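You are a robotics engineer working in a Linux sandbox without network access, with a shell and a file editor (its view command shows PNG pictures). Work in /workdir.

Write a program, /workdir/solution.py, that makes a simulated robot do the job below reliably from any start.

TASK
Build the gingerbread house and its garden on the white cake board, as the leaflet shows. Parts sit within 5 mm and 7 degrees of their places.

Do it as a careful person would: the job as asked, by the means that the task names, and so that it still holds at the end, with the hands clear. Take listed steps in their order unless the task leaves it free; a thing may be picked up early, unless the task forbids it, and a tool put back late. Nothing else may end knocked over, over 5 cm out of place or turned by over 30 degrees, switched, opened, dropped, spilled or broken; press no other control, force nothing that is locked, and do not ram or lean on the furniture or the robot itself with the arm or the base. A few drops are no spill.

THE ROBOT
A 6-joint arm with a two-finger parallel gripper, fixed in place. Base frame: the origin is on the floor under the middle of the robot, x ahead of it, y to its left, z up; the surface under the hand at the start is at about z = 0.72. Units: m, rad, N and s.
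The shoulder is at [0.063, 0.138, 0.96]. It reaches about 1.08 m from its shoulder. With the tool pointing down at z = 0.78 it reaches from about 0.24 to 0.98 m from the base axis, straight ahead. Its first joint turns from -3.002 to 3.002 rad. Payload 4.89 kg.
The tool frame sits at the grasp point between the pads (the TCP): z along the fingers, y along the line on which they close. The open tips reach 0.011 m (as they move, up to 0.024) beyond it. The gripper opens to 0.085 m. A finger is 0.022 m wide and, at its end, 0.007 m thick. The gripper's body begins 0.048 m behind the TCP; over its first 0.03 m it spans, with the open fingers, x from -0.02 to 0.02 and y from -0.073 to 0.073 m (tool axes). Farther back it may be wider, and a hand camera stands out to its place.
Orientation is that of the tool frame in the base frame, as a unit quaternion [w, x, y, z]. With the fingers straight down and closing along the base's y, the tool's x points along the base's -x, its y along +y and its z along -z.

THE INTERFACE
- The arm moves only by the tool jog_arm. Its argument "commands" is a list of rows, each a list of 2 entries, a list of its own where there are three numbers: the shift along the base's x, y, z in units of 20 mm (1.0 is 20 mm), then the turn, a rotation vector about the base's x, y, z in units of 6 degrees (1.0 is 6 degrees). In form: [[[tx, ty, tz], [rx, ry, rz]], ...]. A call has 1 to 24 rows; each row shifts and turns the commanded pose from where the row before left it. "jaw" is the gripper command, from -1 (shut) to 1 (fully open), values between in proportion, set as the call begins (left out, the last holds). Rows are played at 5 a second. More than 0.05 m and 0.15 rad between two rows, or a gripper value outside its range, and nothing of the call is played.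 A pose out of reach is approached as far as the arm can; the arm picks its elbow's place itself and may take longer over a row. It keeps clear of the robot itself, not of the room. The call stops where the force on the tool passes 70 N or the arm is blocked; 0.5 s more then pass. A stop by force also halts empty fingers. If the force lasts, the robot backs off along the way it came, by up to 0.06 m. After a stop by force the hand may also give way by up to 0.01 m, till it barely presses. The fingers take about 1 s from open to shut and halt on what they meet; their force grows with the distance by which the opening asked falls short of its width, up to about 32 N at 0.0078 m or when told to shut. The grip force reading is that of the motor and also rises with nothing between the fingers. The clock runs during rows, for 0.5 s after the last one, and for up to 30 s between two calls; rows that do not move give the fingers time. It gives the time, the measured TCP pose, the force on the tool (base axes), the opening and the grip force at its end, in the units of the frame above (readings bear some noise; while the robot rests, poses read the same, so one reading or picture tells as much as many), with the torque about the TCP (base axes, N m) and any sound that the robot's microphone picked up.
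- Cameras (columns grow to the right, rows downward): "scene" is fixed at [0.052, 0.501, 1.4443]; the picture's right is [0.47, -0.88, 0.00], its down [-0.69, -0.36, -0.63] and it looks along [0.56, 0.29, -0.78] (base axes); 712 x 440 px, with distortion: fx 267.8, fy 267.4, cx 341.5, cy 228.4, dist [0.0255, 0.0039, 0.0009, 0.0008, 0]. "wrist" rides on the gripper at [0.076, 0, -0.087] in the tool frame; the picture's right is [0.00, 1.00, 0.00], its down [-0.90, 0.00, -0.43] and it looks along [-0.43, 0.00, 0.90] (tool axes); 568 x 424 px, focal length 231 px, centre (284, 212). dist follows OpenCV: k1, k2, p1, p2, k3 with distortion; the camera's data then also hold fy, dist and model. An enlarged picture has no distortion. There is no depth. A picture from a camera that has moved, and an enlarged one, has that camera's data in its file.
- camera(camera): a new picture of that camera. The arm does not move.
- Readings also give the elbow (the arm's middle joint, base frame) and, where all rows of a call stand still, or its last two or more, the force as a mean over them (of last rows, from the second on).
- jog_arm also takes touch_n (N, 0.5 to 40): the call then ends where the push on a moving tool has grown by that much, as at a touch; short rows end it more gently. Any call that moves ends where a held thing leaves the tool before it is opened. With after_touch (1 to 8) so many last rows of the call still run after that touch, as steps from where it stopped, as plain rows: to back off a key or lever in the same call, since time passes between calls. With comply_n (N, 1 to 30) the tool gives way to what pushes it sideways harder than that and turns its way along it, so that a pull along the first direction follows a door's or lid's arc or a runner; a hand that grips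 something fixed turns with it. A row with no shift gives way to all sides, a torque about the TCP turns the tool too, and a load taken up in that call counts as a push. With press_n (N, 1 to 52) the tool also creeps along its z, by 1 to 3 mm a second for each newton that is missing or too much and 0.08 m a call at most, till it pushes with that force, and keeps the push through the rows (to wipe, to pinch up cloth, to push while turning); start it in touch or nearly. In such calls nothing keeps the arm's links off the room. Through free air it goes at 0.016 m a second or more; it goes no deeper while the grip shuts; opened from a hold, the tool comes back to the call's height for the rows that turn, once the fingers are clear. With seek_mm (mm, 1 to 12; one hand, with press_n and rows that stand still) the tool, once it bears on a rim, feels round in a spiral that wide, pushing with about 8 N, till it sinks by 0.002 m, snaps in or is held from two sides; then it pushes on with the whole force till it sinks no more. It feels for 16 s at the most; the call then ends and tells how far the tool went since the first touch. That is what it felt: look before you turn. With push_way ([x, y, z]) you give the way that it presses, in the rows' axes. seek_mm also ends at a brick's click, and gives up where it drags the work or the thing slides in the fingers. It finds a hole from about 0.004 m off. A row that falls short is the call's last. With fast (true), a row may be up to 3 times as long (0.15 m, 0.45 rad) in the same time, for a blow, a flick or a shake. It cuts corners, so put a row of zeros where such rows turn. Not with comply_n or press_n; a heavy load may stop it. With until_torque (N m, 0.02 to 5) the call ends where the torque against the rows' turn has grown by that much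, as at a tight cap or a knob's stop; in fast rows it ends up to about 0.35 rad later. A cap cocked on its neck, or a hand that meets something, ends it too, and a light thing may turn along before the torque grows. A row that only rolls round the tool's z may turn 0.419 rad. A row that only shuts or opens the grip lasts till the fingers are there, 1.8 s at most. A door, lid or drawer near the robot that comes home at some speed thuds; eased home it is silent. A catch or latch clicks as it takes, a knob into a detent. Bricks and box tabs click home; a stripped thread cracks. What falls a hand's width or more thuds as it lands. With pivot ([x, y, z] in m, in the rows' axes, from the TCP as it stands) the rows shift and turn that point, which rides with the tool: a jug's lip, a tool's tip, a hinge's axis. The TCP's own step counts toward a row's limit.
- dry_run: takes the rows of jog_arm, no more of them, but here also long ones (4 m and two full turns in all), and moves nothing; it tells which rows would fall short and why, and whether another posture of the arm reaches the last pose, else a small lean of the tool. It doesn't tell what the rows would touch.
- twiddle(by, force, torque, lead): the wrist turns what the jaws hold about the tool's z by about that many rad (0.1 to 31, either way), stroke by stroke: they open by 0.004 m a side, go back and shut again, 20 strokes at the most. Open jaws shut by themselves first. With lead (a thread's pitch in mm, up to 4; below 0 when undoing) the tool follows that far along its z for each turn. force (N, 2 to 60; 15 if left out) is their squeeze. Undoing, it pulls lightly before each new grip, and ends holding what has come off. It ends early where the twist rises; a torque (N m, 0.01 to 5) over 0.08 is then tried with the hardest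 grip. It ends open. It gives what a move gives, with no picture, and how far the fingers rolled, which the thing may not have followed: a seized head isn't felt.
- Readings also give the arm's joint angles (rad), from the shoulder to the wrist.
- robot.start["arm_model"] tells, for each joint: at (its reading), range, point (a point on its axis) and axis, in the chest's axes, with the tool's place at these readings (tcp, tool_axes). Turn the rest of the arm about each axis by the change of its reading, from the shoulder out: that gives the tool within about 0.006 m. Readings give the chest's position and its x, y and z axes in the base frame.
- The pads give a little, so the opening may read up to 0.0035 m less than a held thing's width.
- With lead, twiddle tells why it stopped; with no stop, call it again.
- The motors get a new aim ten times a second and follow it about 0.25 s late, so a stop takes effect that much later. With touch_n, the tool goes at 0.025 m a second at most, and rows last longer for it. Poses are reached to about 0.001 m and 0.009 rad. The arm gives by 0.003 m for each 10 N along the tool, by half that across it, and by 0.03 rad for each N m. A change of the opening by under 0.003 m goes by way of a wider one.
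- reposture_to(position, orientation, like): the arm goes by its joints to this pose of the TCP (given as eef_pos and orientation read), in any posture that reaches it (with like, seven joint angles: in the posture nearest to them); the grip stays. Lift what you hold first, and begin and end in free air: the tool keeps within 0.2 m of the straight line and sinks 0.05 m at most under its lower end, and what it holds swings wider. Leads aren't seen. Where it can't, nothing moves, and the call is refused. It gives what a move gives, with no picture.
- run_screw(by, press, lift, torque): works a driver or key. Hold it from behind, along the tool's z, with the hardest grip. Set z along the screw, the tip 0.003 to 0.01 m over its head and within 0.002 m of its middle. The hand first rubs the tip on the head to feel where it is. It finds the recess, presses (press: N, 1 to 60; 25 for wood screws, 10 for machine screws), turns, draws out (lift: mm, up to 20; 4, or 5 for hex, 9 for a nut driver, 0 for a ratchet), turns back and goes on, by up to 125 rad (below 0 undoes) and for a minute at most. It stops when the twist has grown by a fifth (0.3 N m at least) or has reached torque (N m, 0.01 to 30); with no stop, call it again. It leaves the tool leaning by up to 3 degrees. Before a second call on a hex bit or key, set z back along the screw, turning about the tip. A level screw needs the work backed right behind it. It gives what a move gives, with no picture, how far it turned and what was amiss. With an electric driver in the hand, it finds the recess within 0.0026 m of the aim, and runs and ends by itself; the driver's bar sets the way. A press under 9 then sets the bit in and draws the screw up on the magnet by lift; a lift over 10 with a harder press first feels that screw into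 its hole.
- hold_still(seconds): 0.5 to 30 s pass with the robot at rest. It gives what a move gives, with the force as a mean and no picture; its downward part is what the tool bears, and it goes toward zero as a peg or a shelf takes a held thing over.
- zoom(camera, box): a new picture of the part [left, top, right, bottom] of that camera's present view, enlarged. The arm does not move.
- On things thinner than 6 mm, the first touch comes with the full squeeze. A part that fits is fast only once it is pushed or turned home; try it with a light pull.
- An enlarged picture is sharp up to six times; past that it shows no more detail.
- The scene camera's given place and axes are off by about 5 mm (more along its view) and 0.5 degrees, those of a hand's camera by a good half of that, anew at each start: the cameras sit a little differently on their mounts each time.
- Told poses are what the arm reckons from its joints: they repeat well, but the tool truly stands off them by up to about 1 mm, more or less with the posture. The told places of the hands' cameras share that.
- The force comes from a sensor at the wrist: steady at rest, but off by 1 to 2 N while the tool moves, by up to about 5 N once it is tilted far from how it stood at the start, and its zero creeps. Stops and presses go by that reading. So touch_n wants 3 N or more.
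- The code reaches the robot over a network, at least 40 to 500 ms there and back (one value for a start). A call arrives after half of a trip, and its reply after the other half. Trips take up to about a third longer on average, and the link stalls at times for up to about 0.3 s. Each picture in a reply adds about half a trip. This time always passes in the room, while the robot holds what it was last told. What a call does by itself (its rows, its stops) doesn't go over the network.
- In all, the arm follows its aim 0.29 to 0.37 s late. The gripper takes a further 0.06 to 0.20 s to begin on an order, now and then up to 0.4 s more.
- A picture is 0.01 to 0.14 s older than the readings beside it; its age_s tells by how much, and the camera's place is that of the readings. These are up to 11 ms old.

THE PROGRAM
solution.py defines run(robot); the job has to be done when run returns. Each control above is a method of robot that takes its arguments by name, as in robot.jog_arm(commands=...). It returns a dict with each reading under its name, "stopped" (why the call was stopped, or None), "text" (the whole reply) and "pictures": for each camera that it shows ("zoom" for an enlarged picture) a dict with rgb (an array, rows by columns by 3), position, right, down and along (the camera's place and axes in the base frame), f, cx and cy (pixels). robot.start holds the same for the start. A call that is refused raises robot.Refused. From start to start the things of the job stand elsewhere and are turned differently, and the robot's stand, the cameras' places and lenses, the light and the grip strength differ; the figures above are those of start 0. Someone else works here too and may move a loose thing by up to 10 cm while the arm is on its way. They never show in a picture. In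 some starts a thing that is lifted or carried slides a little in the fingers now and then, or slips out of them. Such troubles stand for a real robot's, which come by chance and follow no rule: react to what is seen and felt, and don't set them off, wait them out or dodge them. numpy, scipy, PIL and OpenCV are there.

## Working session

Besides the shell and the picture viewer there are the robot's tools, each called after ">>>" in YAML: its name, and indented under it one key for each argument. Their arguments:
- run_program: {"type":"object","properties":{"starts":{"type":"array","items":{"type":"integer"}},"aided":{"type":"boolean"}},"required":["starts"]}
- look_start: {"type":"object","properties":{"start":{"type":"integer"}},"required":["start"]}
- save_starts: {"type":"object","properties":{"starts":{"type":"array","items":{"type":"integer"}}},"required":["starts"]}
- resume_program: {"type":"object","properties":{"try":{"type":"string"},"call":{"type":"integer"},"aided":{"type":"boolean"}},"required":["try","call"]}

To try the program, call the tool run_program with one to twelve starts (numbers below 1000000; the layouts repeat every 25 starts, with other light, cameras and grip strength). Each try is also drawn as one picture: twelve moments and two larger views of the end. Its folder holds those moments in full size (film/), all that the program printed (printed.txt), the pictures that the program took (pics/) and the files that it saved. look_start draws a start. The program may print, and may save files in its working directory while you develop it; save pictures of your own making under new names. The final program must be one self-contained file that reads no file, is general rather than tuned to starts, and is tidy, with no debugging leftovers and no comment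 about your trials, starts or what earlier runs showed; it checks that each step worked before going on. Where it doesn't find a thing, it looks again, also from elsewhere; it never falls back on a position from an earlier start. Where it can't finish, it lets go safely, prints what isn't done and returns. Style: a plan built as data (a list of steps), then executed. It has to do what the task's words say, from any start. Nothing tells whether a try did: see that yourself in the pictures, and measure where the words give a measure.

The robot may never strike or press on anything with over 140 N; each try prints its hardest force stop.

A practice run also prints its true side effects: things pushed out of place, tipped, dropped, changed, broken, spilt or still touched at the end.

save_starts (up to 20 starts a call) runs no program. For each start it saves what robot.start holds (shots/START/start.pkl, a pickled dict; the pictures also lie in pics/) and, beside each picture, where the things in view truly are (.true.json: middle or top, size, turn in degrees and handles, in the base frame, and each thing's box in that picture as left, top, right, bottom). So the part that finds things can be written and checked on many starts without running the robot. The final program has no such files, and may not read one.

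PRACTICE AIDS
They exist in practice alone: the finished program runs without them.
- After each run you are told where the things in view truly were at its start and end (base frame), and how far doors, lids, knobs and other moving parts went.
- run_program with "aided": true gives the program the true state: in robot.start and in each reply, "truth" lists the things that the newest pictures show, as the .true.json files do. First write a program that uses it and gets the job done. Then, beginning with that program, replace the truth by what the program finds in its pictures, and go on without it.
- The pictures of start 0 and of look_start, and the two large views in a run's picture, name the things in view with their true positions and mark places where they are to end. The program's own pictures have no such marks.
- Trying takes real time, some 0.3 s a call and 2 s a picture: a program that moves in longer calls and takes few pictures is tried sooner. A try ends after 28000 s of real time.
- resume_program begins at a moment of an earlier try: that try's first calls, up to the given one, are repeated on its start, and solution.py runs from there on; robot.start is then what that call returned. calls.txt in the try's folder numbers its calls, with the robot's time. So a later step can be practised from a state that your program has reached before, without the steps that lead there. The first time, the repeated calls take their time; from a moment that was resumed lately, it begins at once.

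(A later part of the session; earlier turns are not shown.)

```bash
cd /workdir; cat src/f_find.py
```

```text
# ---------------------------------------------------------------- searching pictures for things

class Field:
    """How strongly pictures show a colour at the points over a level patch of the table."""

    def __init__(self, views, colour, patch, half, step, hidden=None, ground=None):
        self.step, self.layers, self.slices = step, {}, {}
        self.unknown = {"pale": 0.5, "white": 0.5, "dark": 0.1}.get(colour, 0.2)
        self.size = tuple(int(2 * length / step) + 1 for length in half)
        self.corner = patch @ shift(-half[0], -half[1], 0)
        self.images = {}
        for view in views:
            scale = view.scale(view.on_plane(view.size / 2, patch[2, 3]))
            weight = 1 - (hidden[view] if hidden else view.hand).astype(np.float32)
            image = np.dstack([view.shows(colour, scale) * weight, weight]) * np.float32(scale * MM)
            self.images[view] = cv2.GaussianBlur(image, (0, 0), max(0.4 * step * scale, 0.3))
        cells = np.stack(np.meshgrid(*map(np.arange, self.size), [0]), -1)[:, :, 0]
        self.places = carry(self.corner, cells * step)
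        self.floors = np.round(ground(self.places) / step).astype(int) if ground else np.zeros(cells.shape[:2], int)

    def slice(self, height):
        if height not in self.slices:
            total = np.zeros(self.size[::-1] + (2,), np.float32)
            for view, image in self.images.items():
                local = inverse(view.pose) @ self.corner
                lens = np.array([[view.f, 0, view.centre[0] - 0.5], [0, view.f, view.centre[1] - 0.5], [0, 0, 1]])
                plane = np.c_[local[:3, :2] * self.step, local[:3, 3] + local[:3, 2] * height * self.step]
                total += cv2.warpPerspective(image, lens @ plane, self.size, flags=cv2.INTER_LINEAR | cv2.WARP_INVERSE_MAP)
            self.slices[height] = (total[..., 0] + 0.05 * self.unknown) / (total[..., 1] + 0.05)
        return self.slices[height]

    def layer(self, height):
        """The values so many steps above the ground."""
        if height not in self.layers:
            self.layers[height] = sum(self.slice(height + floor) * (self.floors == floor)
                                      for floor in np.unique(self.floors)).astype(np.float32)
        return self.layers[height]

    def scan(self, inside, outside, yaws, count=1, allowed=True, apart=0.012):
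        """The best level poses for a pattern of points that should show the colour and points that should not."""
        points = np.vstack([inside, outside])
        weights = np.r_[np.full(len(inside), 1 / len(inside)), np.full(len(outside), -1 / len(outside))]
        pad = int(np.linalg.norm(points[:, :2], axis=1).max() / self.step) + 2
        heights = np.round(points[:, 2] / self.step).astype(int)
        layers = {k: np.pad(self.layer(k), pad, constant_values=self.unknown) for k in set(heights)}
        wide, deep = self.size
        best, best_yaw = np.full((deep, wide), -1, np.float32), np.zeros((deep, wide), np.float32)
        for yaw in yaws:
            cells = np.round(carry(turn(0, 0, yaw), points)[:, :2] / self.step).astype(int) + pad
            total = np.zeros((deep, wide), np.float32)
            for (i, j), k, weight in zip(cells, heights, weights):
                cv2.scaleAdd(layers[k][j:j + deep, i:i + wide], weight, total, total)
            best_yaw[total > best] = yaw
            best = np.maximum(best, total)
        best = np.where(allowed, best, -1).astype(np.float32)
        rows, columns = np.nonzero(best == cv2.dilate(best, np.ones((2 * int(apart / self.step) + 1,) * 2, np.uint8)))
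        peaks = [(rows[k], columns[k]) for k in np.argsort(-best[rows, columns])[:count]]
        return [(best[j, i], self.corner @ shift(*self.step * np.array([i, j, self.floors[j, i]])) @ turn(0, 0, best_yaw[j, i]))
                for j, i in peaks]


def along(outline, gap, z=0.0):
    """Points all round an outline (mm), in metres."""
    sides = zip(outline, np.roll(outline, -1, 0))
    points = np.vstack([np.linspace(a, b, int(np.linalg.norm(b - a) / gap) + 1, endpoint=False) for a, b in sides])
    return np.c_[points, np.full(len(points), z)] * MM


def patch_at(point, z):
    return shift(point[0], point[1], z)


def find_board(views, near, span, yaws, hidden=None):
    """The cake board by the pattern of its slots, within span of a point of its top; or None."""
    field = Field(views, "dark", patch_at(near, near[2]), (span + 0.17, span + 0.17), 3 * MM, hidden)
    slots = np.vstack([along(inset(slot, 3.3), 12) for slot in SLOTS])
    plain = np.vstack([along(inset(slot, -6), 16) for slot in SLOTS] + [along(inset(BOARD_EDGE, 8), 30)])
    plain = plain[cKDTree(slots).query(plain)[0] > 8 * MM]
    allowed = np.linalg.norm(field.places - near, axis=2) < span
    fits = [fit_board(pose, views, slack_of(5, (1, 1, 3)), (3, 3, 1.5, 0.7), hidden)
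            for score, pose in field.scan(scattered(slots, 50), scattered(plain, 70), yaws, 3, allowed) if score > 0.15]
    return max((found for found in fits if found.good(0.55, 40)), key=lambda found: found.count, default=None)


def white_of(board, views):
    spots = carry(board, along(inset(BOARD_EDGE, 9), 10))
    tints = [tint_of(view.read(cv2.blur(view.rgb, (5, 5)), view.project(spots)[None])[0][
                         view.at(view.hand, view.project(spots)) == 0]) for view in views]
    return np.median(np.vstack(tints), axis=0)


def calibrate(lens, sightings):
    """Sets the camera's seat so that all views agree on the board; returns its pose. sightings: view -> board's pose."""
    marks = [m for view, pose in sightings.items() for m in board_marks(view, pose, 2.5, view.hand)]
    first, units = next(iter(sightings.values())), slack_of(3, 0.3)

    def misfits(steps):
        lens.seat = nudged(np.eye(4), steps[:6] * units)
        board = nudged(first, steps[6:] * units)
        return np.concatenate([0.15 * m.weights * m.errors(board) for m in marks] + [0.3 * steps[:6], steps[9:11]])

    steps = least_squares(misfits, np.zeros(12)).x
    steps = least_squares(misfits, steps, loss="soft_l1", f_scale=0.1).x
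    misfits(steps)
    return nudged(first, steps[6:] * units)


def find_tray(shape, scene, views, hidden):
    """A parts board by its outline, and its way round by the dark grooves between its rails; or None."""
    patch = patch_at(scene.board[:3, 3], scene.top + TRAY_THICK)
    grooves = down_the_middle(GROOVES[shape], 12) + RAIL_HIGH / 2 * UP
    ridges = np.vstack([grooves + (0, side, 0) for side in (-8 * MM, 8 * MM)]) + RAIL_HIGH / 2 * UP
    rims = [along(inset(TRAY_EDGE, by), 20) for by in (7, -8)]
    roofs = {view: (view.shows("brown", view.scale(patch[:3, 3])) > 0.5) * (shape is MAT) for view in views}
    bare = {view: hidden[view] | cv2.dilate(roofs[view].astype(np.uint8), np.ones((5, 5))) for view in views}
    best, most = None, 0.0
    for colour in ("mat",) if shape is MAT else ("white", "pale"):
        field = Field(views, colour, patch, (0.7, 0.7), 6 * MM, hidden)
        free = (np.linalg.norm(field.places - patch[:3, 3], axis=2) < 0.5) & (scene.ground(field.places) == 0)
        for _, rough in field.scan(*rims, np.arange(0, np.pi, 3 * DEG), 4, free, 0.05):
            dark = Field(views, "dark", rough, (0.23, 0.23), 2 * MM, bare)
            away = np.linalg.norm(dark.places - rough[:3, 3], axis=2)
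            for span, quarter in product((0.012, 0.09), range(4)):
                score, pose = dark.scan(grooves, ridges, (90 * quarter + np.array([-2, 0, 2])) * DEG, 1, away < span)[0]
                found = fit_shape(shape, pose, views, slack_of((10, 10, 0.3), (0.1, 0.1, 3)), (14, 8, 4, 2), hidden)
                if found.good(0.35, 60) and (score + 0.05) * found.share ** 2 > most:
                    best, most = Thing(shape, found.pose), (score + 0.05) * found.share ** 2
    return best


def landmarks(first, second):
    """The points in space at which two views show the same mark."""
    sift, found = cv2.SIFT_create(contrastThreshold=0.02), []
    for view in (first, second):
        grey = np.clip(view.rgb.mean(2) * 110 / np.median(view.rgb[view.hand == 0]), 0, 255).astype(np.uint8)
        found.append(sift.detectAndCompute(grey, 1 - view.hand))
    pairs = cv2.BFMatcher(crossCheck=True).match(found[0][1], found[1][1])
    pixels = np.array([(found[0][0][pair.queryIdx].pt, found[1][0][pair.trainIdx].pt) for pair in pairs]) + 0.25
    a, b = first.rays(pixels[:, 0]), second.rays(pixels[:, 1])
    between, normal = second.pose[:3, 3] - first.pose[:3, 3], np.cross(a, b)
    depth = (np.cross(between, b) * normal).sum(1) / (normal ** 2).sum(1)
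    return (first.pose[:3, 3] + depth[:, None] * a)[(abs(unit(normal) @ between) < 3 * MM) & (depth > 0)]


def find_leaflet(scene, views):
    """The leaflet by its print: the only marks that lie in a leaning plane behind the cake board."""
    patch = patch_at(scene.board[:3, 3], scene.top) @ turn(0, 0, heading(scene.board[:3, 3] - AXIS) - np.pi / 2)
    points = carry(inverse(patch), np.vstack([landmarks(*pair) for pair in combinations(views, 2)]))
    points = points[(abs(points - (0, 0.35, 0.15)) < (0.5, 0.3, 0.13)).all(1)]
    best, on_it = None, points[:0]
    for yaw in np.arange(-45, 45) * DEG:
        plane = turn(0, 0, yaw) @ turn(-LEAFLET_LEAN, 0, 0)
        depths = points @ plane[:3, 1]
        for near in abs(depths[:, None] - depths[::4]).T < 5 * MM:
            if near.sum() > len(on_it):
                best, on_it = plane, points[near]
    if len(on_it) < 25:
        return None
    local = carry(inverse(best), on_it)
    depth = local[:, 1].mean() + 2 * MM
    across = np.sort(local[:, 0])
    counts = np.searchsorted(across, across + 0.41) - np.arange(len(across))
    middle = (across[counts.argmax()] + across[counts.argmax() + counts.max() - 1]) / 2
    return Thing(LEAFLET, patch @ best @ shift(middle, depth, depth * np.tan(LEAFLET_LEAN)))


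def find_wall(scene, views, hidden):
    """Where the table top ends beyond the pink board, as a pose whose x points into the wall."""
    mat = scene.furniture[MAT].pose
    outward = heading(mat[:3, 3] - scene.board[:3, 3])
    yaw = min((heading(mat[:3, 0]) + k * np.pi / 2 for k in range(4)), key=lambda angle: abs(wrapped(angle - outward)))
    patch = patch_at(mat[:3, 3], scene.top) @ turn(0, 0, yaw)
    field = Field(views, "pale", patch @ shift(0.4, 0, 0), (0.3, 0.3), 4 * MM, hidden)
    beyond = np.array([(x, y, 0) for x in (0.005, 0.012, 0.02) for y in np.linspace(-0.16, 0.16, 17)])
    ahead = carry(inverse(patch), field.places)
    score, pose = field.scan(beyond, beyond * (-1, 1, 1), np.arange(-6, 7) * DEG, 1, (ahead[..., 0] > 0.15) & (abs(ahead[..., 1]) < 0.005))[0]
    return pose if score > 0.04 else None


@lru_cache(maxsize=None)
def pattern(shape, rest):
    """The colour that a resting shape shows from above, points on that part of it, and points in the air round it."""
    pose = resting(shape, RESTS[shape][rest][0])
    solid = int(shape is CHIMNEY and rest == 0)
    cloud = carry(pose, shape.clouds[solid])
    body = cloud.mean(0) + 0.85 * (cloud - cloud.mean(0))
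    planes = ConvexHull(carry(pose, shape.solids[solid].points)).equations
    box = np.stack(np.meshgrid(*[np.arange(a - 0.016, b + 0.017, 3 * MM) for a, b in zip(body.min(0), body.max(0))]), -1)
    box = box.reshape(-1, 3)
    outside = (box @ planes[:, :3].T + planes[:, 3]).max(1)
    abreast = (box[:, 2] > max(cloud[:, 2].min(), 0)) & (box[:, 2] < body[:, 2].max() + (1 if solid else 8) * MM)
    count = 20 if shape.radius < 0.015 or shape is LOLLIPOP else 40
    return shape.solids[solid].colour, scattered(body, count), scattered(box[abreast & (abs(outside - 6 * MM) < 2 * MM)], count)


def with_stick(pose, views, hidden):
    """A lollipop's pose with its ball fitted, and turned to where the pictures show its stick."""
    def marker(view, trial, reach):
        return outline_marks(view, LOLLIPOP.solids[:1], trial, reach, hidden[view])

    about = frame(origin=carry(pose, LOLLIPOP.body))
    ball = carry(fit(pose, views, marker, slack_of(5, 0.01), np.array([5, 2.5, 1]) * MM, about).pose, LOLLIPOP.body)
    ways = np.array([np.cos(rise) * level(bearing) + np.sin(rise) * UP for rise in np.arange(-32, 21, 4) * DEG
                     for bearing in np.arange(0, 360, 3) * DEG])
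    points = ball + ways[:, None] * np.linspace(16, 58, 15)[:, None] * MM
    total, seen = 0, 0
    for view in views:
        width, pixels = view.scale(ball) * MM, view.project(points)
        logs = np.log(cv2.GaussianBlur(view.rgb, (0, 0), max(width, 0.5)) + 5)
        aside = unit(pixels[:, -1:] - pixels[:, :1])[..., ::-1] * [-1, 1] * 5.5 * width
        ridge = np.minimum(*[(view.read(logs, pixels) - view.read(logs, pixels + k * aside))[..., 1:].mean(-1) for k in (-1, 1)])
        shown = (view.at(hidden[view], pixels) == 0) & (np.linalg.norm(pixels - view.project(ball), axis=-1) > 14 * width)
        total, seen = total + (np.clip(ridge, -0.1, 0.3) * shown).sum(1), seen + shown.sum(1)
    return frame(origin=ball) @ swing(UP, -ways[(total / (seen + 10)).argmax()]) @ shift(*-LOLLIPOP.body)


def floor_under(scene, thing):
    """The height below which a standing part is hidden by the rails or the slot that it stands in."""
    ground = scene.ground(thing.middle)
    if ground > TRAY_THICK:
        return scene.top + ground + (MM if thing.upright else -0.01)
    return scene.top + ground + RAIL_HIGH + 3 * MM if thing.standing else -np.inf


def fill_of(shape, pose, views, hidden, floor):
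    """How much of a shape's body shows in its colour at a pose, from 0 to 1."""
    body = carry(pose, shape.body + 0.8 * (shape.flesh - shape.body))
    fills = [np.zeros(0)]
    for view in views:
        pixels = view.project(body[body[:, 2] > floor])
        pixels = pixels[view.at(view.silhouette(shape.solids[1:], pose, hidden[view] & COVERED), pixels) == 0]
        if len(pixels):
            colours = view.read(cv2.blur(view.rgb, (3, 3)), pixels[None])[0]
            fills.append(softly(view.lens.kinship(colours, shape.colour) + 0.05, 0.04))
    fills = np.concatenate(fills)
    return min(fills.sum() / (len(fills) + 2) / (0.7 if shape.flat or shape is ROOF else 0.85), 1)


def refit(scene, thing, views, slack, reaches, hidden=None, guesses=()):
    """The best fit of a thing's outline to pictures, begun at its pose and at the guesses.

    The slack of an upright thing goes by its own axes.
    """
    shape, floor, favour = thing.shape, floor_under(scene, thing), 0.1 * (thing.standing or thing.state == "placed")
    hidden = hidden or {view: scene.hidden(view, thing) for view in views}
    about = frame(thing.pose[:3, :3] if thing.upright else None, thing.middle)
    starts = [(thing.pose, reaches[-2:])] * bool(len(guesses)) + [(pose, reaches) for pose in (thing.pose, *guesses)]
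    fits = [fit_shape(shape, pose, views, slack, each, hidden, floor, about) for pose, each in starts]
    for found in fits:
        found.fill = fill_of(shape, found.pose, views, hidden, floor)
    bonuses = [favour * (pose is thing.pose) for pose, _ in starts]
    return max(zip(fits, bonuses), key=lambda pair: pair[0].merit + 0.01 * pair[0].fill + pair[1])[0]


def end_for_end(thing):
    """The pose in which a chimney or a gumdrop would fill the same room the other way round."""
    if thing.shape is CHIMNEY or thing.shape in GUMDROPS.values():
        return [pivoted(thing.pose, thing.shape.middle, turn(0, np.pi, 0))]
    return []


def other_poses(thing):
    """Poses that a thing may have come to, and to which a fit from its own would not find the way."""
    pose, half = thing.pose, thing.shape.half_base
    if thing.standing and thing.state == "placed":
        return ([pivoted(pose, (end * half, 0, 0), turn(0, end * rise * MM / (2 * half), 0))
                 for end in (-1, 1) for rise in (7, 14)] + [moved(pose, rise * MM * UP) for rise in (7, 14, 26)])
    if thing.standing:
        return [pose @ turn(lean * DEG, 0, 0) for lean in (-9, 9)]
    if thing.shape is LOLLIPOP and thing.state == "placed":
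        return [pivoted(pose, HOLE_DEEP / 2 * MM * UP, turn(*4.5 * DEG * level(way * DEG))) for way in range(0, 360, 60)]
    if thing.shape in GUMDROPS.values():
        under = patch_at(thing.middle, thing.corners[:, 2].min())
        return [under] + [under @ turn(0, 0, yaw * DEG) @ resting(thing.shape, ON_SIDE) for yaw in range(0, 360, 45)]
    return end_for_end(thing)


SLIDES = np.stack(np.meshgrid(np.arange(-3, 3.1, 0.3) * MM, np.arange(-6, 19, 0.3) * MM, np.arange(-12, 12.1, 0.3) * DEG), -1)
SLIDES = SLIDES.reshape(-1, 3).astype(np.float32)       # along the pads, out of the fingers, and round between them


def corners_in_sight(outline, eye):
    """Which corners of a biscuit's outline (x, z) an eye in its plane can see."""
    contour, shares = (outline / MM).astype(np.float32), np.linspace(0.02, 0.7, 60)[:, None]
    return np.array([all(cv2.pointPolygonTest(contour, tuple(point / MM), False) < 0
                         for point in corner + shares * (eye - corner)) for corner in outline])


def edge_steps(view, colour, pixels, scale, covered):
    """For every half row of a strip through those pixels: how surely the colour begins there, how surely it ends,
    how surely there is a crease, and how much of another colour the strip has had up to there."""
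    rows, pixels = np.arange(0, view.size[1], 0.5), pixels[pixels[:, 1].argsort()]
    columns = np.interp(rows, pixels[:, 1], pixels[:, 0]) + np.linspace(-1, 1, 9)[:, None] * MM * scale
    strip = np.stack(np.broadcast_arrays(columns, rows), -1)
    profile = view.read(view.rgb, strip).mean(0)
    smooth = gaussian_filter1d(profile, 1.6, axis=0)
    slope, light = np.linalg.norm(gaussian_filter1d(profile, 1.6, axis=0, order=1), axis=1), smooth.mean(1)
    steps = slope / (maximum_filter1d(slope, 7) + 1e-9) * np.clip((slope - 0.5) / (light + 25) / 0.012, 0, 1)
    leeway, border = 2 * int(MM * scale) + 1, abs(rows - rows.mean()) > rows.mean() - 4
    unseen = maximum_filter1d(view.at(covered, strip[4]), 3 * leeway) > 0
    usual = np.percentile(light[(rows > pixels[0, 1]) & (rows < pixels[-1, 1]) | border], 65)
    kin = np.maximum(softly(view.lens.kinship(smooth, colour) + 0.02, 0.04), np.clip(2 - 4 * light / usual, 0, 1))
    begins, ends = (steps * (0.3 + 0.7 * np.roll(kin, -inward)) * (1 - 0.6 * np.roll(kin, inward)) for inward in (5, -5))
    foreign = (kin < 0.4) & (light > 1.15 * usual) & ~unseen
    return [np.select([border, unseen], [0.25, 0.6], maximum_filter1d(each, width))
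            for each, width in ((begins, 1), (ends, leeway), (steps, leeway))] + [np.cumsum(foreign)]


def slide_of(thing, view, about, hidden, bumped):
    """How a biscuit has slid and turned between the pads, by where its corners show along its edge."""
    outline = thing.shape.solids[0].points.reshape(4, -1, 3)[1] * (1, 0, 1)
    seen = corners_in_sight(outline[:, ::2], carry(inverse(thing.pose), view.pose[:3, 3])[::2])
    pixels = view.project(carry(thing.pose, outline[seen]))
    begins, ends, crease, foreign = edge_steps(view, thing.shape.colour, pixels, view.scale(thing.middle), hidden & ~view.hand)
    x, y, z = carry(inverse(about) @ thing.pose, outline).T.astype(np.float32)[..., None]
    cos, sin = np.cos(SLIDES[:, 2]), np.sin(SLIDES[:, 2])
    x, z = x * cos + z * sin + SLIDES[:, 0], z * cos - x * sin + SLIDES[:, 1]
    down, depth = (a * x + b * y + c * z + d for a, b, c, d in (inverse(view.pose) @ about)[1:3].astype(np.float32))
    rows = np.clip(2 * (view.centre[1] + view.f * down / depth) + 0.5, 4, len(ends) - 5).astype(int)
    top, bottom, between = rows.min(0), rows.max(0), rows[seen][pixels[:, 1].argsort()[1:-1]]
    score = begins[top] + ends[bottom] + 0.7 * crease[between].sum(0) / max(len(between), 1) ** 0.7
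    score -= 0.3 * np.log1p(foreign[bottom - 4] - foreign[top + 4])
    score -= 0.1 * np.log1p((SLIDES / (0.8 * MM, 2 * MM, (2 if bumped else 0.5) * DEG)) ** 2).sum(1)
    still = (abs(SLIDES) < (1.6 * MM, 0.4 * MM, 0.4 * DEG)).all(1)
    along, out, angle = SLIDES[score.argmax()] * (score.max() > score[still].max() + (0.3 if bumped else 0.55))
    return shift(along, 0, out) @ turn(0, angle, 0)


def stick_ends(view, pose):
    """How surely a picture has a lollipop's stick up to its end and not beyond, from -1 to 1."""
    side = 2.5 * MM * unit(np.cross(UP, carry(inverse(pose), view.pose[:3, 3])))
    points = np.array([z * MM * UP + k * side for z in range(-8, 9) if z for k in (-1, 1)])
    pixels = view.project(carry(pose, points))
    marks = find_edges(view, points, pixels, unit(view.project(carry(pose, points * (2, 2, 1))) - pixels), 2, any_step)
    return 2 * np.mean(np.sign(points[:, 2]) * (marks.weights > 0) * (abs(marks.errors(pose)) < 1.2))


def fit_held(scene, thing, pinch, view, doubt):
    """A fit of the thing in the fingers; the doubt is "fresh" after the grasp, "bumped" after a touch, or "slight"."""
    shape, hidden, play = thing.shape, {view: scene.hidden(view, thing)}, pinch.play
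    about = frame(view.tool[:3, :3], carry(thing.pose, pinch.spots.mean(0)))

    def fitted(shifts, turns, reaches, change=np.eye(4)):
        start = about @ change @ inverse(about) @ thing.pose
        return fit_shape(shape, start, [view], slack_of(shifts, turns), reaches, hidden, about=about)

    if shape.flat and not pinch.edgewise:
        slide = slide_of(thing, view, about, hidden[view], doubt == "bumped")
        slack = ((2, 1, 0.4), (0.15, 0.15, 1)) if doubt == "fresh" else ((0.7, 0.4, 0.3), (0.1, 0.1, 0.4))
        slid, stayed = (fitted(*slack, (2, 1, 0.4), change) for change in (slide, np.eye(4)))
        return stayed if stayed.count > 1.25 * slid.count else slid
    if doubt == "slight":
        found = fitted((0.7, 0.4, 0.3), (play / 2, 1, play / 2), (2, 1, 0.4))
        if found.good(0.7, 8):
            return found
    if shape is LOLLIPOP:
        aside = unit(np.cross([0, 1, 0], about[:3, :3].T @ thing.pose[:3, 2]))
        fits = [fitted((1, 0.6, 1), play, (4, 2, 1, 0.5), turn(0, pitch * DEG, 0) @ turn(*aside * yaw * DEG))
                for pitch in (0, -9, 9, -18, 18, -30, 30) for yaw in (0, -4, 4, -8, 8, -13, 13)]
        return max(fits, key=lambda found: 2 * found.count - found.sought + 25 * stick_ends(view, found.pose) + 3 * (found is fits[0]))
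    stayed = [fitted((2, 0.6, 2), (play, 4, play), reaches) for reaches in ((2, 1, 0.4), (4, 2, 1, 0.4))]
    sagged = [fitted((0.3, 0.6, 2), (play, 4, play), (3, 1.5, 0.4), shift(*-sag * MM * about[2, :3])) for sag in range(3, 18, 2)]
    stayed, sagged = (max(fits, key=lambda found: found.count + 2 * (found is fits[0])) for fits in (stayed, sagged))
    return sagged if sagged.count > stayed.count + 1 + 0.12 * stayed.sought and sagged.share > stayed.share else stayed


def candidates(scene, shape, views, patch, half, step, count):
    """Things of a shape that the pictures may show over a patch, each with its merit."""
    hidden = {view: scene.hidden(view) for view in views}
    fields = {colour: Field(views, colour, patch, half, step, hidden, scene.ground)
              for colour in {pattern(shape, rest)[0] for rest in range(len(RESTS[shape]))}}
    for rest, (tipped, period) in enumerate(RESTS[shape]):
        colour, inside, outside = pattern(shape, rest)
        field, apart = fields[colour], max(0.012, 0.4 * shape.radius)
        yaws = np.arange(0, period, (7.5 if shape.radius > 0.03 else 15) * DEG) if period and shape is not LOLLIPOP else [0]
        peaks = field.scan(inside, outside, yaws, count, apart=apart)
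        for tray in (tray for tray in GROOVES if tray in scene.furniture and shape.flat and rest == 0):
            local = inverse(patch) @ scene.furniture[tray].pose
            grooves = cKDTree(carry(patch @ local, down_the_middle(GROOVES[tray], 3))[:, :2])
            peaks += field.scan(inside, outside, [heading(local[:3, 0])], count, grooves.query(field.places[..., :2])[0] < 5 * MM, apart)
        for score, place in peaks:
            thing = Thing(shape, place @ resting(shape, tipped))
            near = [view for view in views if view.holds(thing.middle)]
            if score > 0.1 and near:
                if shape is LOLLIPOP:
                    thing.pose = with_stick(thing.pose, near, hidden)
                slack = slack_of((5, 5, 3), (1, 1, 12) if thing.standing else (3, 3, 12))
                found = refit(scene, thing, near, slack, (5, 4, 2, 1, 0.6), hidden, end_for_end(thing) * bool(rest))
                yield found.merit * (1 if len(near) > 1 else 0.75), Thing(shape, found.pose)


def search(scene, views, patch, half, step, least):
    """Adds to the scene those of its missing parts that the pictures surely show over a patch.

    Returns the points at which they may show others, the likeliest first.
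    """
    finds, known = [], None
    for sure in (0.75, least, least):
        if known == scene.parts:
            break
        known = list(scene.parts) if sure == least else None
        finds = sorted((find for shape in KIT if scene.missing(shape)
                        for find in candidates(scene, shape, views, patch, half, step, 2 * scene.missing(shape) + 2)),
                       key=lambda find: -find[0] - 2 * find[1].shape.radius)
        for merit, thing in finds:
            if merit > sure and scene.admits(thing):
                scene.add(thing)
    return [thing.middle for merit, thing in finds if merit > 0.3 and scene.admits(thing)]
```

```bash
cd /workdir; cat src/a_geometry.py src/d_arm.py src/e_scene.py; awk 'length>120' src/*.py | wc -l
```

```text
"""Builds the gingerbread house and its garden on the slotted cake board.

The hand camera finds the board and every part by fitting their known shapes to its pictures.
PLAN lists the leaflet's steps; each is planned against a model of the table, carried out and checked.
"""
from collections import Counter
from contextlib import suppress
from dataclasses import dataclass
from functools import lru_cache
from itertools import combinations, product

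import cv2
import numpy as np
from scipy.ndimage import gaussian_filter1d, maximum_filter1d
from scipy.optimize import least_squares
from scipy.spatial import ConvexHull, cKDTree
from scipy.spatial.transform import Rotation

MM = 0.001
DEG = np.pi / 180
UP = np.array([0.0, 0.0, 1.0])


class Trouble(Exception):
    """A move or a look did not go as it should."""


# ---------------------------------------------------------------- poses (4 x 4 matrices)

def frame(axes=None, origin=(0, 0, 0)):
    pose = np.eye(4)
    if axes is not None:
        pose[:3, :3] = axes
    pose[:3, 3] = origin
    return pose


def shift(x, y, z):
    return frame(origin=(x, y, z))


def turn(x, y, z):
    return frame(Rotation.from_rotvec([x, y, z]).as_matrix())


def inverse(pose):
    return frame(pose[:3, :3].T, -pose[:3, :3].T @ pose[:3, 3])


def carry(pose, points):
    return np.asarray(points) @ pose[:3, :3].T + pose[:3, 3]


def moved(pose, by):
    return shift(*by) @ pose


def nudged(pose, step):
    """The pose after a shift and a turn (six numbers) in its own axes."""
    return pose @ shift(*step[:3]) @ turn(*step[3:])


def pivoted(pose, point, rotation):
    """The pose after a turn in its own axes, about a point of its own."""
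    return pose @ shift(*point) @ rotation @ inverse(shift(*point))


def offset(start, end):
    """The step that nudges start to end."""
    between = inverse(start) @ end
    return np.r_[between[:3, 3], Rotation.from_matrix(between[:3, :3]).as_rotvec()]


def unit(vectors):
    return vectors / np.maximum(np.linalg.norm(vectors, axis=-1, keepdims=True), 1e-12)


def angle_between(a, b):
    return float(np.arccos(np.clip(unit(a) @ unit(b), -1, 1)))


def heading(vector):
    return float(np.arctan2(vector[1], vector[0]))


def level(angle):
    return np.array([np.cos(angle), np.sin(angle), 0.0])


def wrapped(angle):
    return (angle + np.pi) % (2 * np.pi) - np.pi


def swing(a, b):
    """The smallest turn that takes direction a to direction b."""
    return turn(*(unit(np.cross(a, b)) * angle_between(a, b)))


def scattered(points, count):
    """So many of the points, as far from each other as may be."""
    chosen, gaps = [], np.linalg.norm(points - points.mean(0), axis=1)
    for _ in range(min(count, len(points))):
        chosen.append(gaps.argmax())
        reach = np.linalg.norm(points - points[chosen[-1]], axis=1)
        gaps = np.minimum(gaps, reach) if len(chosen) > 1 else reach
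    return points[chosen]


# ---------------------------------------------------------------- solids

class Solid:
    """A closed surface through a stack of rings, all of one colour."""

    def __init__(self, rings, colour):
        rings = np.asarray(rings, float) * MM
        axis = unit(rings[-1].mean(0) - rings[0].mean(0))
        if np.cross(rings[0], np.roll(rings[0], -1, 0)).sum(0) @ axis < 0:
            rings = rings[:, ::-1]
        count, around = rings.shape[:2]
        index = np.arange(count * around).reshape(count, around)
        after = np.roll(index, -1, 1)
        self.colour, self.points, self.caps = colour, rings.reshape(-1, 3), (index[0], index[-1])
        self.quads = np.stack([index[:-1], after[:-1], after[1:], index[1:]], -1).reshape(-1, 4)
        corners = self.points[self.quads]
        sides = unit(np.cross(corners[:, 2] - corners[:, 0], corners[:, 3] - corners[:, 1]))
        self.normals = np.vstack([sides, -axis, axis])
        self.middles = np.vstack([corners.mean(1), rings[0].mean(0), rings[-1].mean(0)])
        faces = np.vstack([np.full(around, len(sides)), index[:-1], np.full(around, len(sides) + 1)])
        along_rings = np.stack([index, after, faces[1:], faces[:-1]], -1)
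        across_rings = np.stack([index[1:], index[:-1], index[:-1], np.roll(index[:-1], 1, 1)], -1)
        self.edges = np.vstack([along_rings.reshape(-1, 4), across_rings.reshape(-1, 4)])

    def facing(self, eye):
        return np.einsum("ij,ij->i", self.normals, eye - self.middles) > 0

    def rim(self, eye):
        """The ends of the edges that part the seen side from the hidden one, all in one sense."""
        seen = self.facing(eye)
        left, right = seen[self.edges[:, 2]], seen[self.edges[:, 3]]
        ends = np.where(left[:, None], self.edges[:, :2], self.edges[:, 1::-1])[left != right]
        return self.points[ends[:, 0]], self.points[ends[:, 1]]

    def paint(self, mask, pixels, eye):
        seen = self.facing(eye)
        fixed = np.round(np.clip(pixels - 0.5, -4000, 4000) * 16).astype(np.int32)
        for quad in self.quads[seen[:-2]]:
            cv2.fillConvexPoly(mask, fixed[quad], 1, shift=4)
        for cap, shown in zip(self.caps, seen[-2:]):
            if shown:
                cv2.fillPoly(mask, [fixed[cap]], 1, shift=4)

    def cloud(self, gap):
        """Points all over the surface, about gap apart."""
        def ticks(length):
            return np.linspace(0, 1, int(length / gap) + 2)

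        points = []
        for a, b, c, d in self.points[self.quads]:
            s, t = ticks(np.linalg.norm(b - a))[:, None, None], ticks(np.linalg.norm(d - a))[None, :, None]
            points.append(((a + s * (b - a)) * (1 - t) + (d + s * (c - d)) * t).reshape(-1, 3))
        flat = np.argsort(abs(self.normals[-1]))[:2]
        for cap in self.caps:
            ring = self.points[cap]
            low, high = ring.min(0), ring.max(0)
            grid = np.stack(np.meshgrid(*[np.arange(a, b + 1e-9, gap) for a, b in zip(low, high)]), -1).reshape(-1, 3)
            contour = (ring[:, flat] / MM).astype(np.float32)
            points.append(grid[[cv2.pointPolygonTest(contour, tuple(p[flat] / MM), False) >= 0 for p in grid]])
        points = np.vstack(points)
        return points[np.unique(np.round(points / (0.6 * gap)), axis=0, return_index=True)[1]]


def inset(outline, by):
    """A polygon drawn in by so much on every side."""
    along = unit(np.roll(outline, -1, 0) - outline)
    inward = along[:, ::-1] * [-1, 1] * np.sign(cv2.contourArea(outline.astype(np.float32), True))
    before = np.roll(inward, 1, 0)
    return outline + by * (inward + before) / np.maximum(1 + (inward * before).sum(1), 0.6)[:, None]


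def slab(outline, low, high, colour, bevel=0.0):
    """An outline in x and y, from z = low to high (mm)."""
    outline = np.asarray(outline, float)
    layers = [(bevel, low), (0, low + bevel), (0, high - bevel), (bevel, high)] if bevel else [(0, low), (0, high)]
    return Solid([np.c_[inset(outline, by), np.full(len(outline), z)] for by, z in layers], colour)


def upright(half_outline, thickness, colour, bevel=0.5):
    """A symmetric outline in x and z, given by its right half from the bottom up, so thick in y (mm)."""
    outline = list(half_outline) + [(-x, z) for x, z in reversed(half_outline) if x]
    flat = slab(outline, -thickness / 2, thickness / 2, colour, bevel)
    return Solid(flat.points.reshape(-1, len(outline), 3)[..., [0, 2, 1]] / MM, colour)


def circle(radius, at=(0, 0), corners=24):
    angles = np.arange(corners) * 2 * np.pi / corners
    return np.c_[np.cos(angles), np.sin(angles)] * radius + at


def rectangle(length, width, at=(0, 0), corner=0.0):
    signs = np.array([(1, 1), (-1, 1), (-1, -1), (1, -1)])
    middles = signs * (length / 2 - corner, width / 2 - corner) + at
    if not corner:
        return middles
    arcs = np.tile(circle(corner, corners=16), (2, 1))
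    return np.vstack([middle + arcs[4 * k:4 * k + 5] for k, middle in enumerate(middles)])


def lathe(profile, colour, at=(0, 0)):
    """A round solid from (radius, z) pairs (mm)."""
    return Solid([np.c_[circle(radius, at), np.full(24, z)] for radius, z in profile], colour)


# ---------------------------------------------------------------- moving

def step_between(start, end):
    """The shift and the turn from one pose to another, in the base's axes."""
    return np.r_[end[:3, 3] - start[:3, 3], Rotation.from_matrix(end[:3, :3] @ start[:3, :3].T).as_rotvec()]


def stepped(pose, step):
    return frame(turn(*step[3:])[:3, :3] @ pose[:3, :3], pose[:3, 3] + step[:3])


def line(start, end, stride=0.04, twist=0.12):
    """Poses on the straight way, the start left out."""
    step = step_between(start, end)
    count = int(max(np.linalg.norm(step[:3]) / stride, np.linalg.norm(step[3:]) / twist) * 0.999) + 1
    return [stepped(start, step * k / count) for k in range(1, count + 1)]


def sweep(start, end, stride=0.04, twist=0.12):
    """Poses on the way that turns all joints evenly, the start left out."""
    first, last = joints_for(start), joints_for(end)
    if first is None or last is None:
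        return line(start, end, stride, twist)
    count = len(line(start, end, stride, twist))
    while True:
        poses = [skeleton(joints)[0] for joints in np.linspace(first, last, count + 1)]
        steps = np.array([step_between(a, b) for a, b in zip(poses, poses[1:])])
        over = max(np.linalg.norm(steps[:, :3], axis=1).max() / stride, np.linalg.norm(steps[:, 3:], axis=1).max() / twist)
        if over <= 1:
            return poses[1:]
        count = int(count * over) + 1


class Arm:
    """The robot, with the pose that it was last told to take (aim) and its last readings."""

    def __init__(self, robot):
        self.robot, self.lens = robot, Lens()
        self.note(robot.start)
        self.aim = self.pose

    def note(self, reply):
        w, x, y, z = reply["orientation"]
        self.pose = frame(Rotation.from_quat([x, y, z, w]).as_matrix(), reply["eef_pos"])
        self.opening, self.squeeze, self.reply = reply["opening"], reply["finger_force"], reply
        self.force, self.stopped = np.array(reply.get("mean force", reply["contact_force"])), reply["stopped"]
        self.crash = "crash" in reply["text"]

    def follow(self, poses, **options):
        """Goes through the poses; returns why it stopped short, or None."""
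        for first in range(0, len(poses), 24):
            way = [self.aim] + poses[first:first + 24]
            steps = [step_between(a, b) for a, b in zip(way, way[1:])]
            rows = [[(step[:3] / 0.02).tolist(), (step[3:] / (6 * DEG)).tolist()] for step in steps]
            self.note(self.robot.jog_arm(commands=rows, **options))
            if self.stopped:
                self.aim = self.nearest_on(way) if "row's line" in self.stopped else self.pose
                return self.stopped
            self.aim = way[-1]
        return None

    def nearest_on(self, way):
        poses = [pose for a, b in zip(way, way[1:]) for pose in [a] + line(a, b, 0.1 * MM)]
        return min(poses, key=lambda pose: np.linalg.norm(pose[:3, 3] - self.pose[:3, 3]))

    def go(self, pose, stride=0.04, twist=0.12, **options):
        return self.follow(line(self.aim, pose, stride, twist), **options)

    def trim(self):
        """At rest in free air: takes up a part of what lies between the aim and the measured pose; all, if it is much."""
        gap = step_between(self.aim, self.pose)
        self.aim = stepped(self.aim, gap * (1 if np.linalg.norm(gap / slack_of(3, 1.5)) > 1 else 0.3))

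    def grip(self, opening):
        self.follow([self.aim], jaw=jaw_for(opening))

    def ready(self, opening):
        """Opens the empty fingers from fully shut: only then do they go on to an asked opening without scatter."""
        self.grip(0)
        self.grip(opening)

    def picture(self, points=None, margin=1.15):
        """A picture, enlarged so that it just holds those points."""
        if points is None:
            picture = self.robot.camera(camera="wrist")["pictures"]["wrist"]
        else:
            seen = carry(inverse(self.pose @ self.lens.mount @ self.lens.seat), points)
            pixels = np.clip(WIDE_SIZE / 2 + WIDE_FOCAL * seen[:, :2] / np.maximum(seen[:, 2:], 0.01), 0, WIDE_SIZE)
            half = WIDE_SIZE / 2 * np.clip((np.ptp(pixels, axis=0) / WIDE_SIZE).max() * margin, 1 / 6, 0.999)
            middle = np.clip((pixels.min(0) + pixels.max(0)) / 2, half + 0.01, WIDE_SIZE - half - 0.01)
            picture = self.robot.zoom(camera="wrist", box=np.r_[middle - half, middle + half].tolist())["pictures"]["zoom"]
        view = View(picture, self.lens, self.opening)
        self.lens.note_mount(inverse(self.pose) @ view.told)
        self.pose = view.tool
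        return view


def jaw_for(opening):
    return float(np.clip(2 * opening / FULL_OPENING - 1, -1, 1))


def looking(target, distance, bearing, dip):
    """The tool's pose at which the camera looks at a point, along that bearing and so far below the horizon."""
    along = np.cos(dip) * level(bearing) - np.sin(dip) * UP
    right = level(bearing + np.pi / 2)
    return frame(np.column_stack([right, np.cross(along, right), along]), target - distance * along) @ inverse(CAMERA)


# ---------------------------------------------------------------- what stands on the table

TABLE_TOP = 0.72


@dataclass(eq=False)
class Thing:
    shape: Shape
    pose: np.ndarray
    state: str = "loose"    # or "placed", "broken"

    @property
    def middle(self):
        return carry(self.pose, self.shape.body)

    @property
    def corners(self):
        return carry(self.pose, self.shape.corners)

    @property
    def upright(self):
        return self.pose[2, 2] > 0.9

    @property
    def standing(self):
        """Whether it is a biscuit on its edge."""
        return self.shape.flat and self.upright

    def gaps_to(self, other):
        return cKDTree(carry(other.pose, other.shape.cloud)).query(carry(self.pose, self.shape.sketch))[0]


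def slab_gaps(thing, points):
    """How far points are from the box round a thing's first solid."""
    corners = thing.shape.solids[0].points
    beyond = abs(carry(inverse(thing.pose), points) - thing.shape.body) - np.ptp(corners, axis=0) / 2
    return np.linalg.norm(np.maximum(beyond, 0), axis=-1) + np.minimum(beyond.max(-1), 0)


class Scene:
    """The table's height, the wall at its end, the boards and the leaflet (furniture), and the parts.

    Things that have not been found yet may stand up to clutter above the table.
    """

    def __init__(self):
        self.top, self.clutter, self.wall, self.furniture, self.parts = TABLE_TOP, LEAFLET.high, None, {}, []

    @property
    def board(self):
        return self.furniture[BOARD].pose

    @property
    def table(self):
        """A pose on the table under the cake board, with x along the row of boards and y away from the robot."""
        ahead = heading(self.board[:3, 3] - AXIS)
        if MAT in self.furniture:
            ahead += wrapped(4 * (heading(self.furniture[MAT].pose[:3, 1]) - ahead)) / 4
        return shift(*self.board[:2, 3], self.top) @ turn(0, 0, ahead - np.pi / 2)

    def missing(self, shape):
        return KIT[shape] - sum(part.shape is shape for part in self.parts)

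    def loose(self, shape):
        return [part for part in self.parts if part.shape is shape and part.state == "loose"]

    def admits(self, thing):
        """Whether such a part is missing, and no other is known to be where it is."""
        return self.missing(thing.shape) and all((thing.gaps_to(part) < 4 * MM).mean() < 0.25 for part in self.parts)

    def add(self, thing):
        """Notes a part; a smaller one that was thought to be there was only a piece of it."""
        self.parts = [part for part in self.parts if part.state != "loose" or (part.gaps_to(thing) < 4 * MM).mean() < 0.5]
        self.parts.append(thing)

    def move_board(self, pose):
        for part in self.parts:
            if part.state == "placed":
                part.pose = pose @ inverse(self.board) @ part.pose
        self.furniture[BOARD] = Thing(BOARD, pose)

    def ground(self, points):
        """The height above the table of the surface under each point."""
        heights = np.zeros(np.shape(points)[:-1])
        for shape, thing in self.furniture.items():
            if shape is not LEAFLET:
                size = np.ptp(shape.solids[0].points, axis=0)
                over = (abs(carry(inverse(thing.pose), points)[..., :2]) < size[:2] / 2).all(-1)
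                heights = np.where(over, size[2], heights)
        return heights

    def hidden(self, view, but=None):
        """A mask of what the hand, the leaflet and the known parts cover; for one part, of what may mask it."""
        front, alike, margin = view.blank(), view.blank(), np.ones((5, 5), np.uint8)
        for thing in (thing for thing in self.parts if thing is not but):
            outline = view.silhouette(thing.shape.solids, thing.pose)
            front |= outline & in_front(view, thing, but) if but and outline.any() else outline
            if but and thing.shape.colour == but.shape.colour:
                alike |= outline
        mask = cv2.dilate(front, margin) * COVERED | cv2.dilate(alike, margin) * ALIKE | view.hand
        leaflet = self.furniture.get(LEAFLET)
        if leaflet and not (but and carry(inverse(leaflet.pose), but.middle)[1] < 0):
            mask |= view.silhouette(LEAFLET.solids, leaflet.pose)
        return mask


def in_front(view, thing, other):
    """A mask that holds the pixels at which a thing is nearer to the camera than another."""
    own, others = (carry(inverse(view.pose) @ each.pose, each.shape.cloud) for each in (thing, other))
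    pixels, mask = view.pixels(own), view.blank()
    beside = cKDTree(view.pixels(others)).query(pixels, 8)[1]
    radius = int(2.5 * MM * view.scale(thing.middle)) + 1
    for pixel in np.clip(pixels[own[:, 2] < others[beside, 2].min(1) + 2 * MM], -4000, 4000).astype(int):
        cv2.circle(mask, tuple(pixel), radius, 1, -1)
    return mask


class Obstacles:
    """Measures how much room the robot has among the things of a scene."""

    def __init__(self, scene, but=None):
        self.scene = scene
        clouds = [carry(part.pose, part.shape.cloud) for part in scene.parts if part is not but]
        clouds += [carry(thing.pose, cloud) for thing in scene.furniture.values() for cloud in thing.shape.clouds[1:]]
        self.tree = cKDTree(np.vstack(clouds + [np.zeros((1, 3))]))

    def gaps(self, points, limit=0.1):
        gaps = self.tree.query(points, distance_upper_bound=limit)[0]
        gaps = np.minimum(gaps, points[:, 2] - self.scene.top)
        for thing in self.scene.furniture.values():
            gaps = np.minimum(gaps, slab_gaps(thing, points) - (8 * MM if thing.shape is LEAFLET else 0))
        if self.scene.wall is not None:
            gaps = np.minimum(gaps, -carry(inverse(self.scene.wall), points)[:, 0] - 5 * MM)
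        return gaps

    def masked(self, thing, eye):
        """How much of a thing other things hide from an eye, from 0 to 1."""
        points = carry(thing.pose, thing.shape.sketch[:24])
        points = points[self.gaps(points, 0.01) > 3 * MM]
        rays = points[:, None] + unit(eye - points)[:, None] * np.arange(0.005, 0.15, 0.004)[:, None]
        return (self.gaps(rays.reshape(-1, 3), 0.01) < 2.5 * MM).reshape(rays.shape[:2]).any(1).sum() / max(len(points), 1)

    def room(self, tool, opening, load=None, floor=0.0):
        """The least gap round the robot at a pose, with a load (points in the tool's frame); -1 out of reach.

        All that is lower than floor above the table counts as taken.
        """
        joints = joints_for(tool)
        if joints is None:
            return -1.0
        hand, chain = hand_balls(round(opening, 3)), skeleton(joints)[1]
        if load is not None:
            hand = np.vstack([hand, np.c_[load, np.zeros(len(load))]])
        centres, small = carry(tool, hand[:, :3]), hand[:, 3] < 15 * MM
        forearm = np.linspace(chain[1], chain[2], 9)
        links = np.vstack([forearm, np.linspace(chain[2], chain[3], 4), np.linspace(chain[3], chain[4], 3)])
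        itself = np.linalg.norm(centres[~small, None] - forearm, axis=2).min(1) - hand[~small, 3] - 0.045
        column = np.linalg.norm(np.vstack([centres, chain[3:]])[:, :2] - AXIS[:2], axis=1) - 0.2
        return min((self.gaps(centres[small], 0.04) - hand[small, 3]).min(), itself.min(), column.min(),
                   (self.gaps(centres[~small]) - hand[~small, 3]).min(), self.gaps(links).min() - 0.06,
                   (centres[:, 2] - hand[:, 3]).min() - self.scene.top - max(floor, self.scene.clutter))

    def clear(self, poses, opening, load=None, margin=0.0, floor=0.0):
        return all(self.room(pose, opening, load, floor) > margin for pose in poses[::5] + poses)

    def lift_to_clear(self, shape, pose):
        """How far a part has to be raised from a pose to stand free of everything."""
        points = carry(pose, shape.cloud)
        lifts = np.arange(0.15, -MM, -MM)
        return next((lift for lift in lifts if self.gaps(points + lift * UP, 0.01).min() < 1.5 * MM), 0.0)

    def climb(self, pose, height, opening, load, margin):
        """A pose at that height with a free, straight way to this one: right above it, else a little aside; or None."""
        margin, slant = min(self.room(pose, opening, load) - 2 * MM, margin), max(height - pose[2, 3], 0) / 4
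        asides = [slant * level(heading(-pose[:3, 2]) + k * 45 * DEG) for k in (0, 1, -1, 2, -2, 3, -3, 4) if slant]
        tops = (raised(moved(pose, by), height) for by in [np.zeros(3)] + asides)
        return next((top for top in tops if self.clear(line(pose, top, 0.01), opening, load, margin)), None)

    def route(self, start, end, opening, load=None, margin=4 * MM):
        """Poses that lead from start to end well clear of everything, over the top if need be; or None."""
        low = min(self.room(start, opening, load), self.room(end, opening, load), 0.014) - 2 * MM
        near = np.linalg.norm(step_between(start, end) / slack_of(130, 40)) < 1
        if near and low > 4 * MM and self.clear(line(start, end, 0.01), opening, load, low):
            return line(start, end, 0.025)
        for height in self.scene.top + np.arange(0.12, 0.42, 0.03):
            up, over = (self.climb(pose, height, opening, load, margin) for pose in (start, end))
            if up is None or over is None:
                return None
            if self.clear(sweep(up, over, 0.015, 0.08), opening, load, 3 * margin, 0.07):
                return line(start, up, 0.025) + sweep(up, over) + line(over, end, 0.025)
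        return None


def raised(pose, height):
    """The pose lifted to a height, and drawn in as far as the arm's reach then demands."""
    if pose[2, 3] >= height:
        return pose
    inward = -level(heading(pose[:3, 3] - AXIS))
    options = [moved(pose, (height - pose[2, 3]) * UP + 0.02 * k * inward) for k in range(12)]
    return next((option for option in options if joints_for(option) is not None), options[0])
49
```

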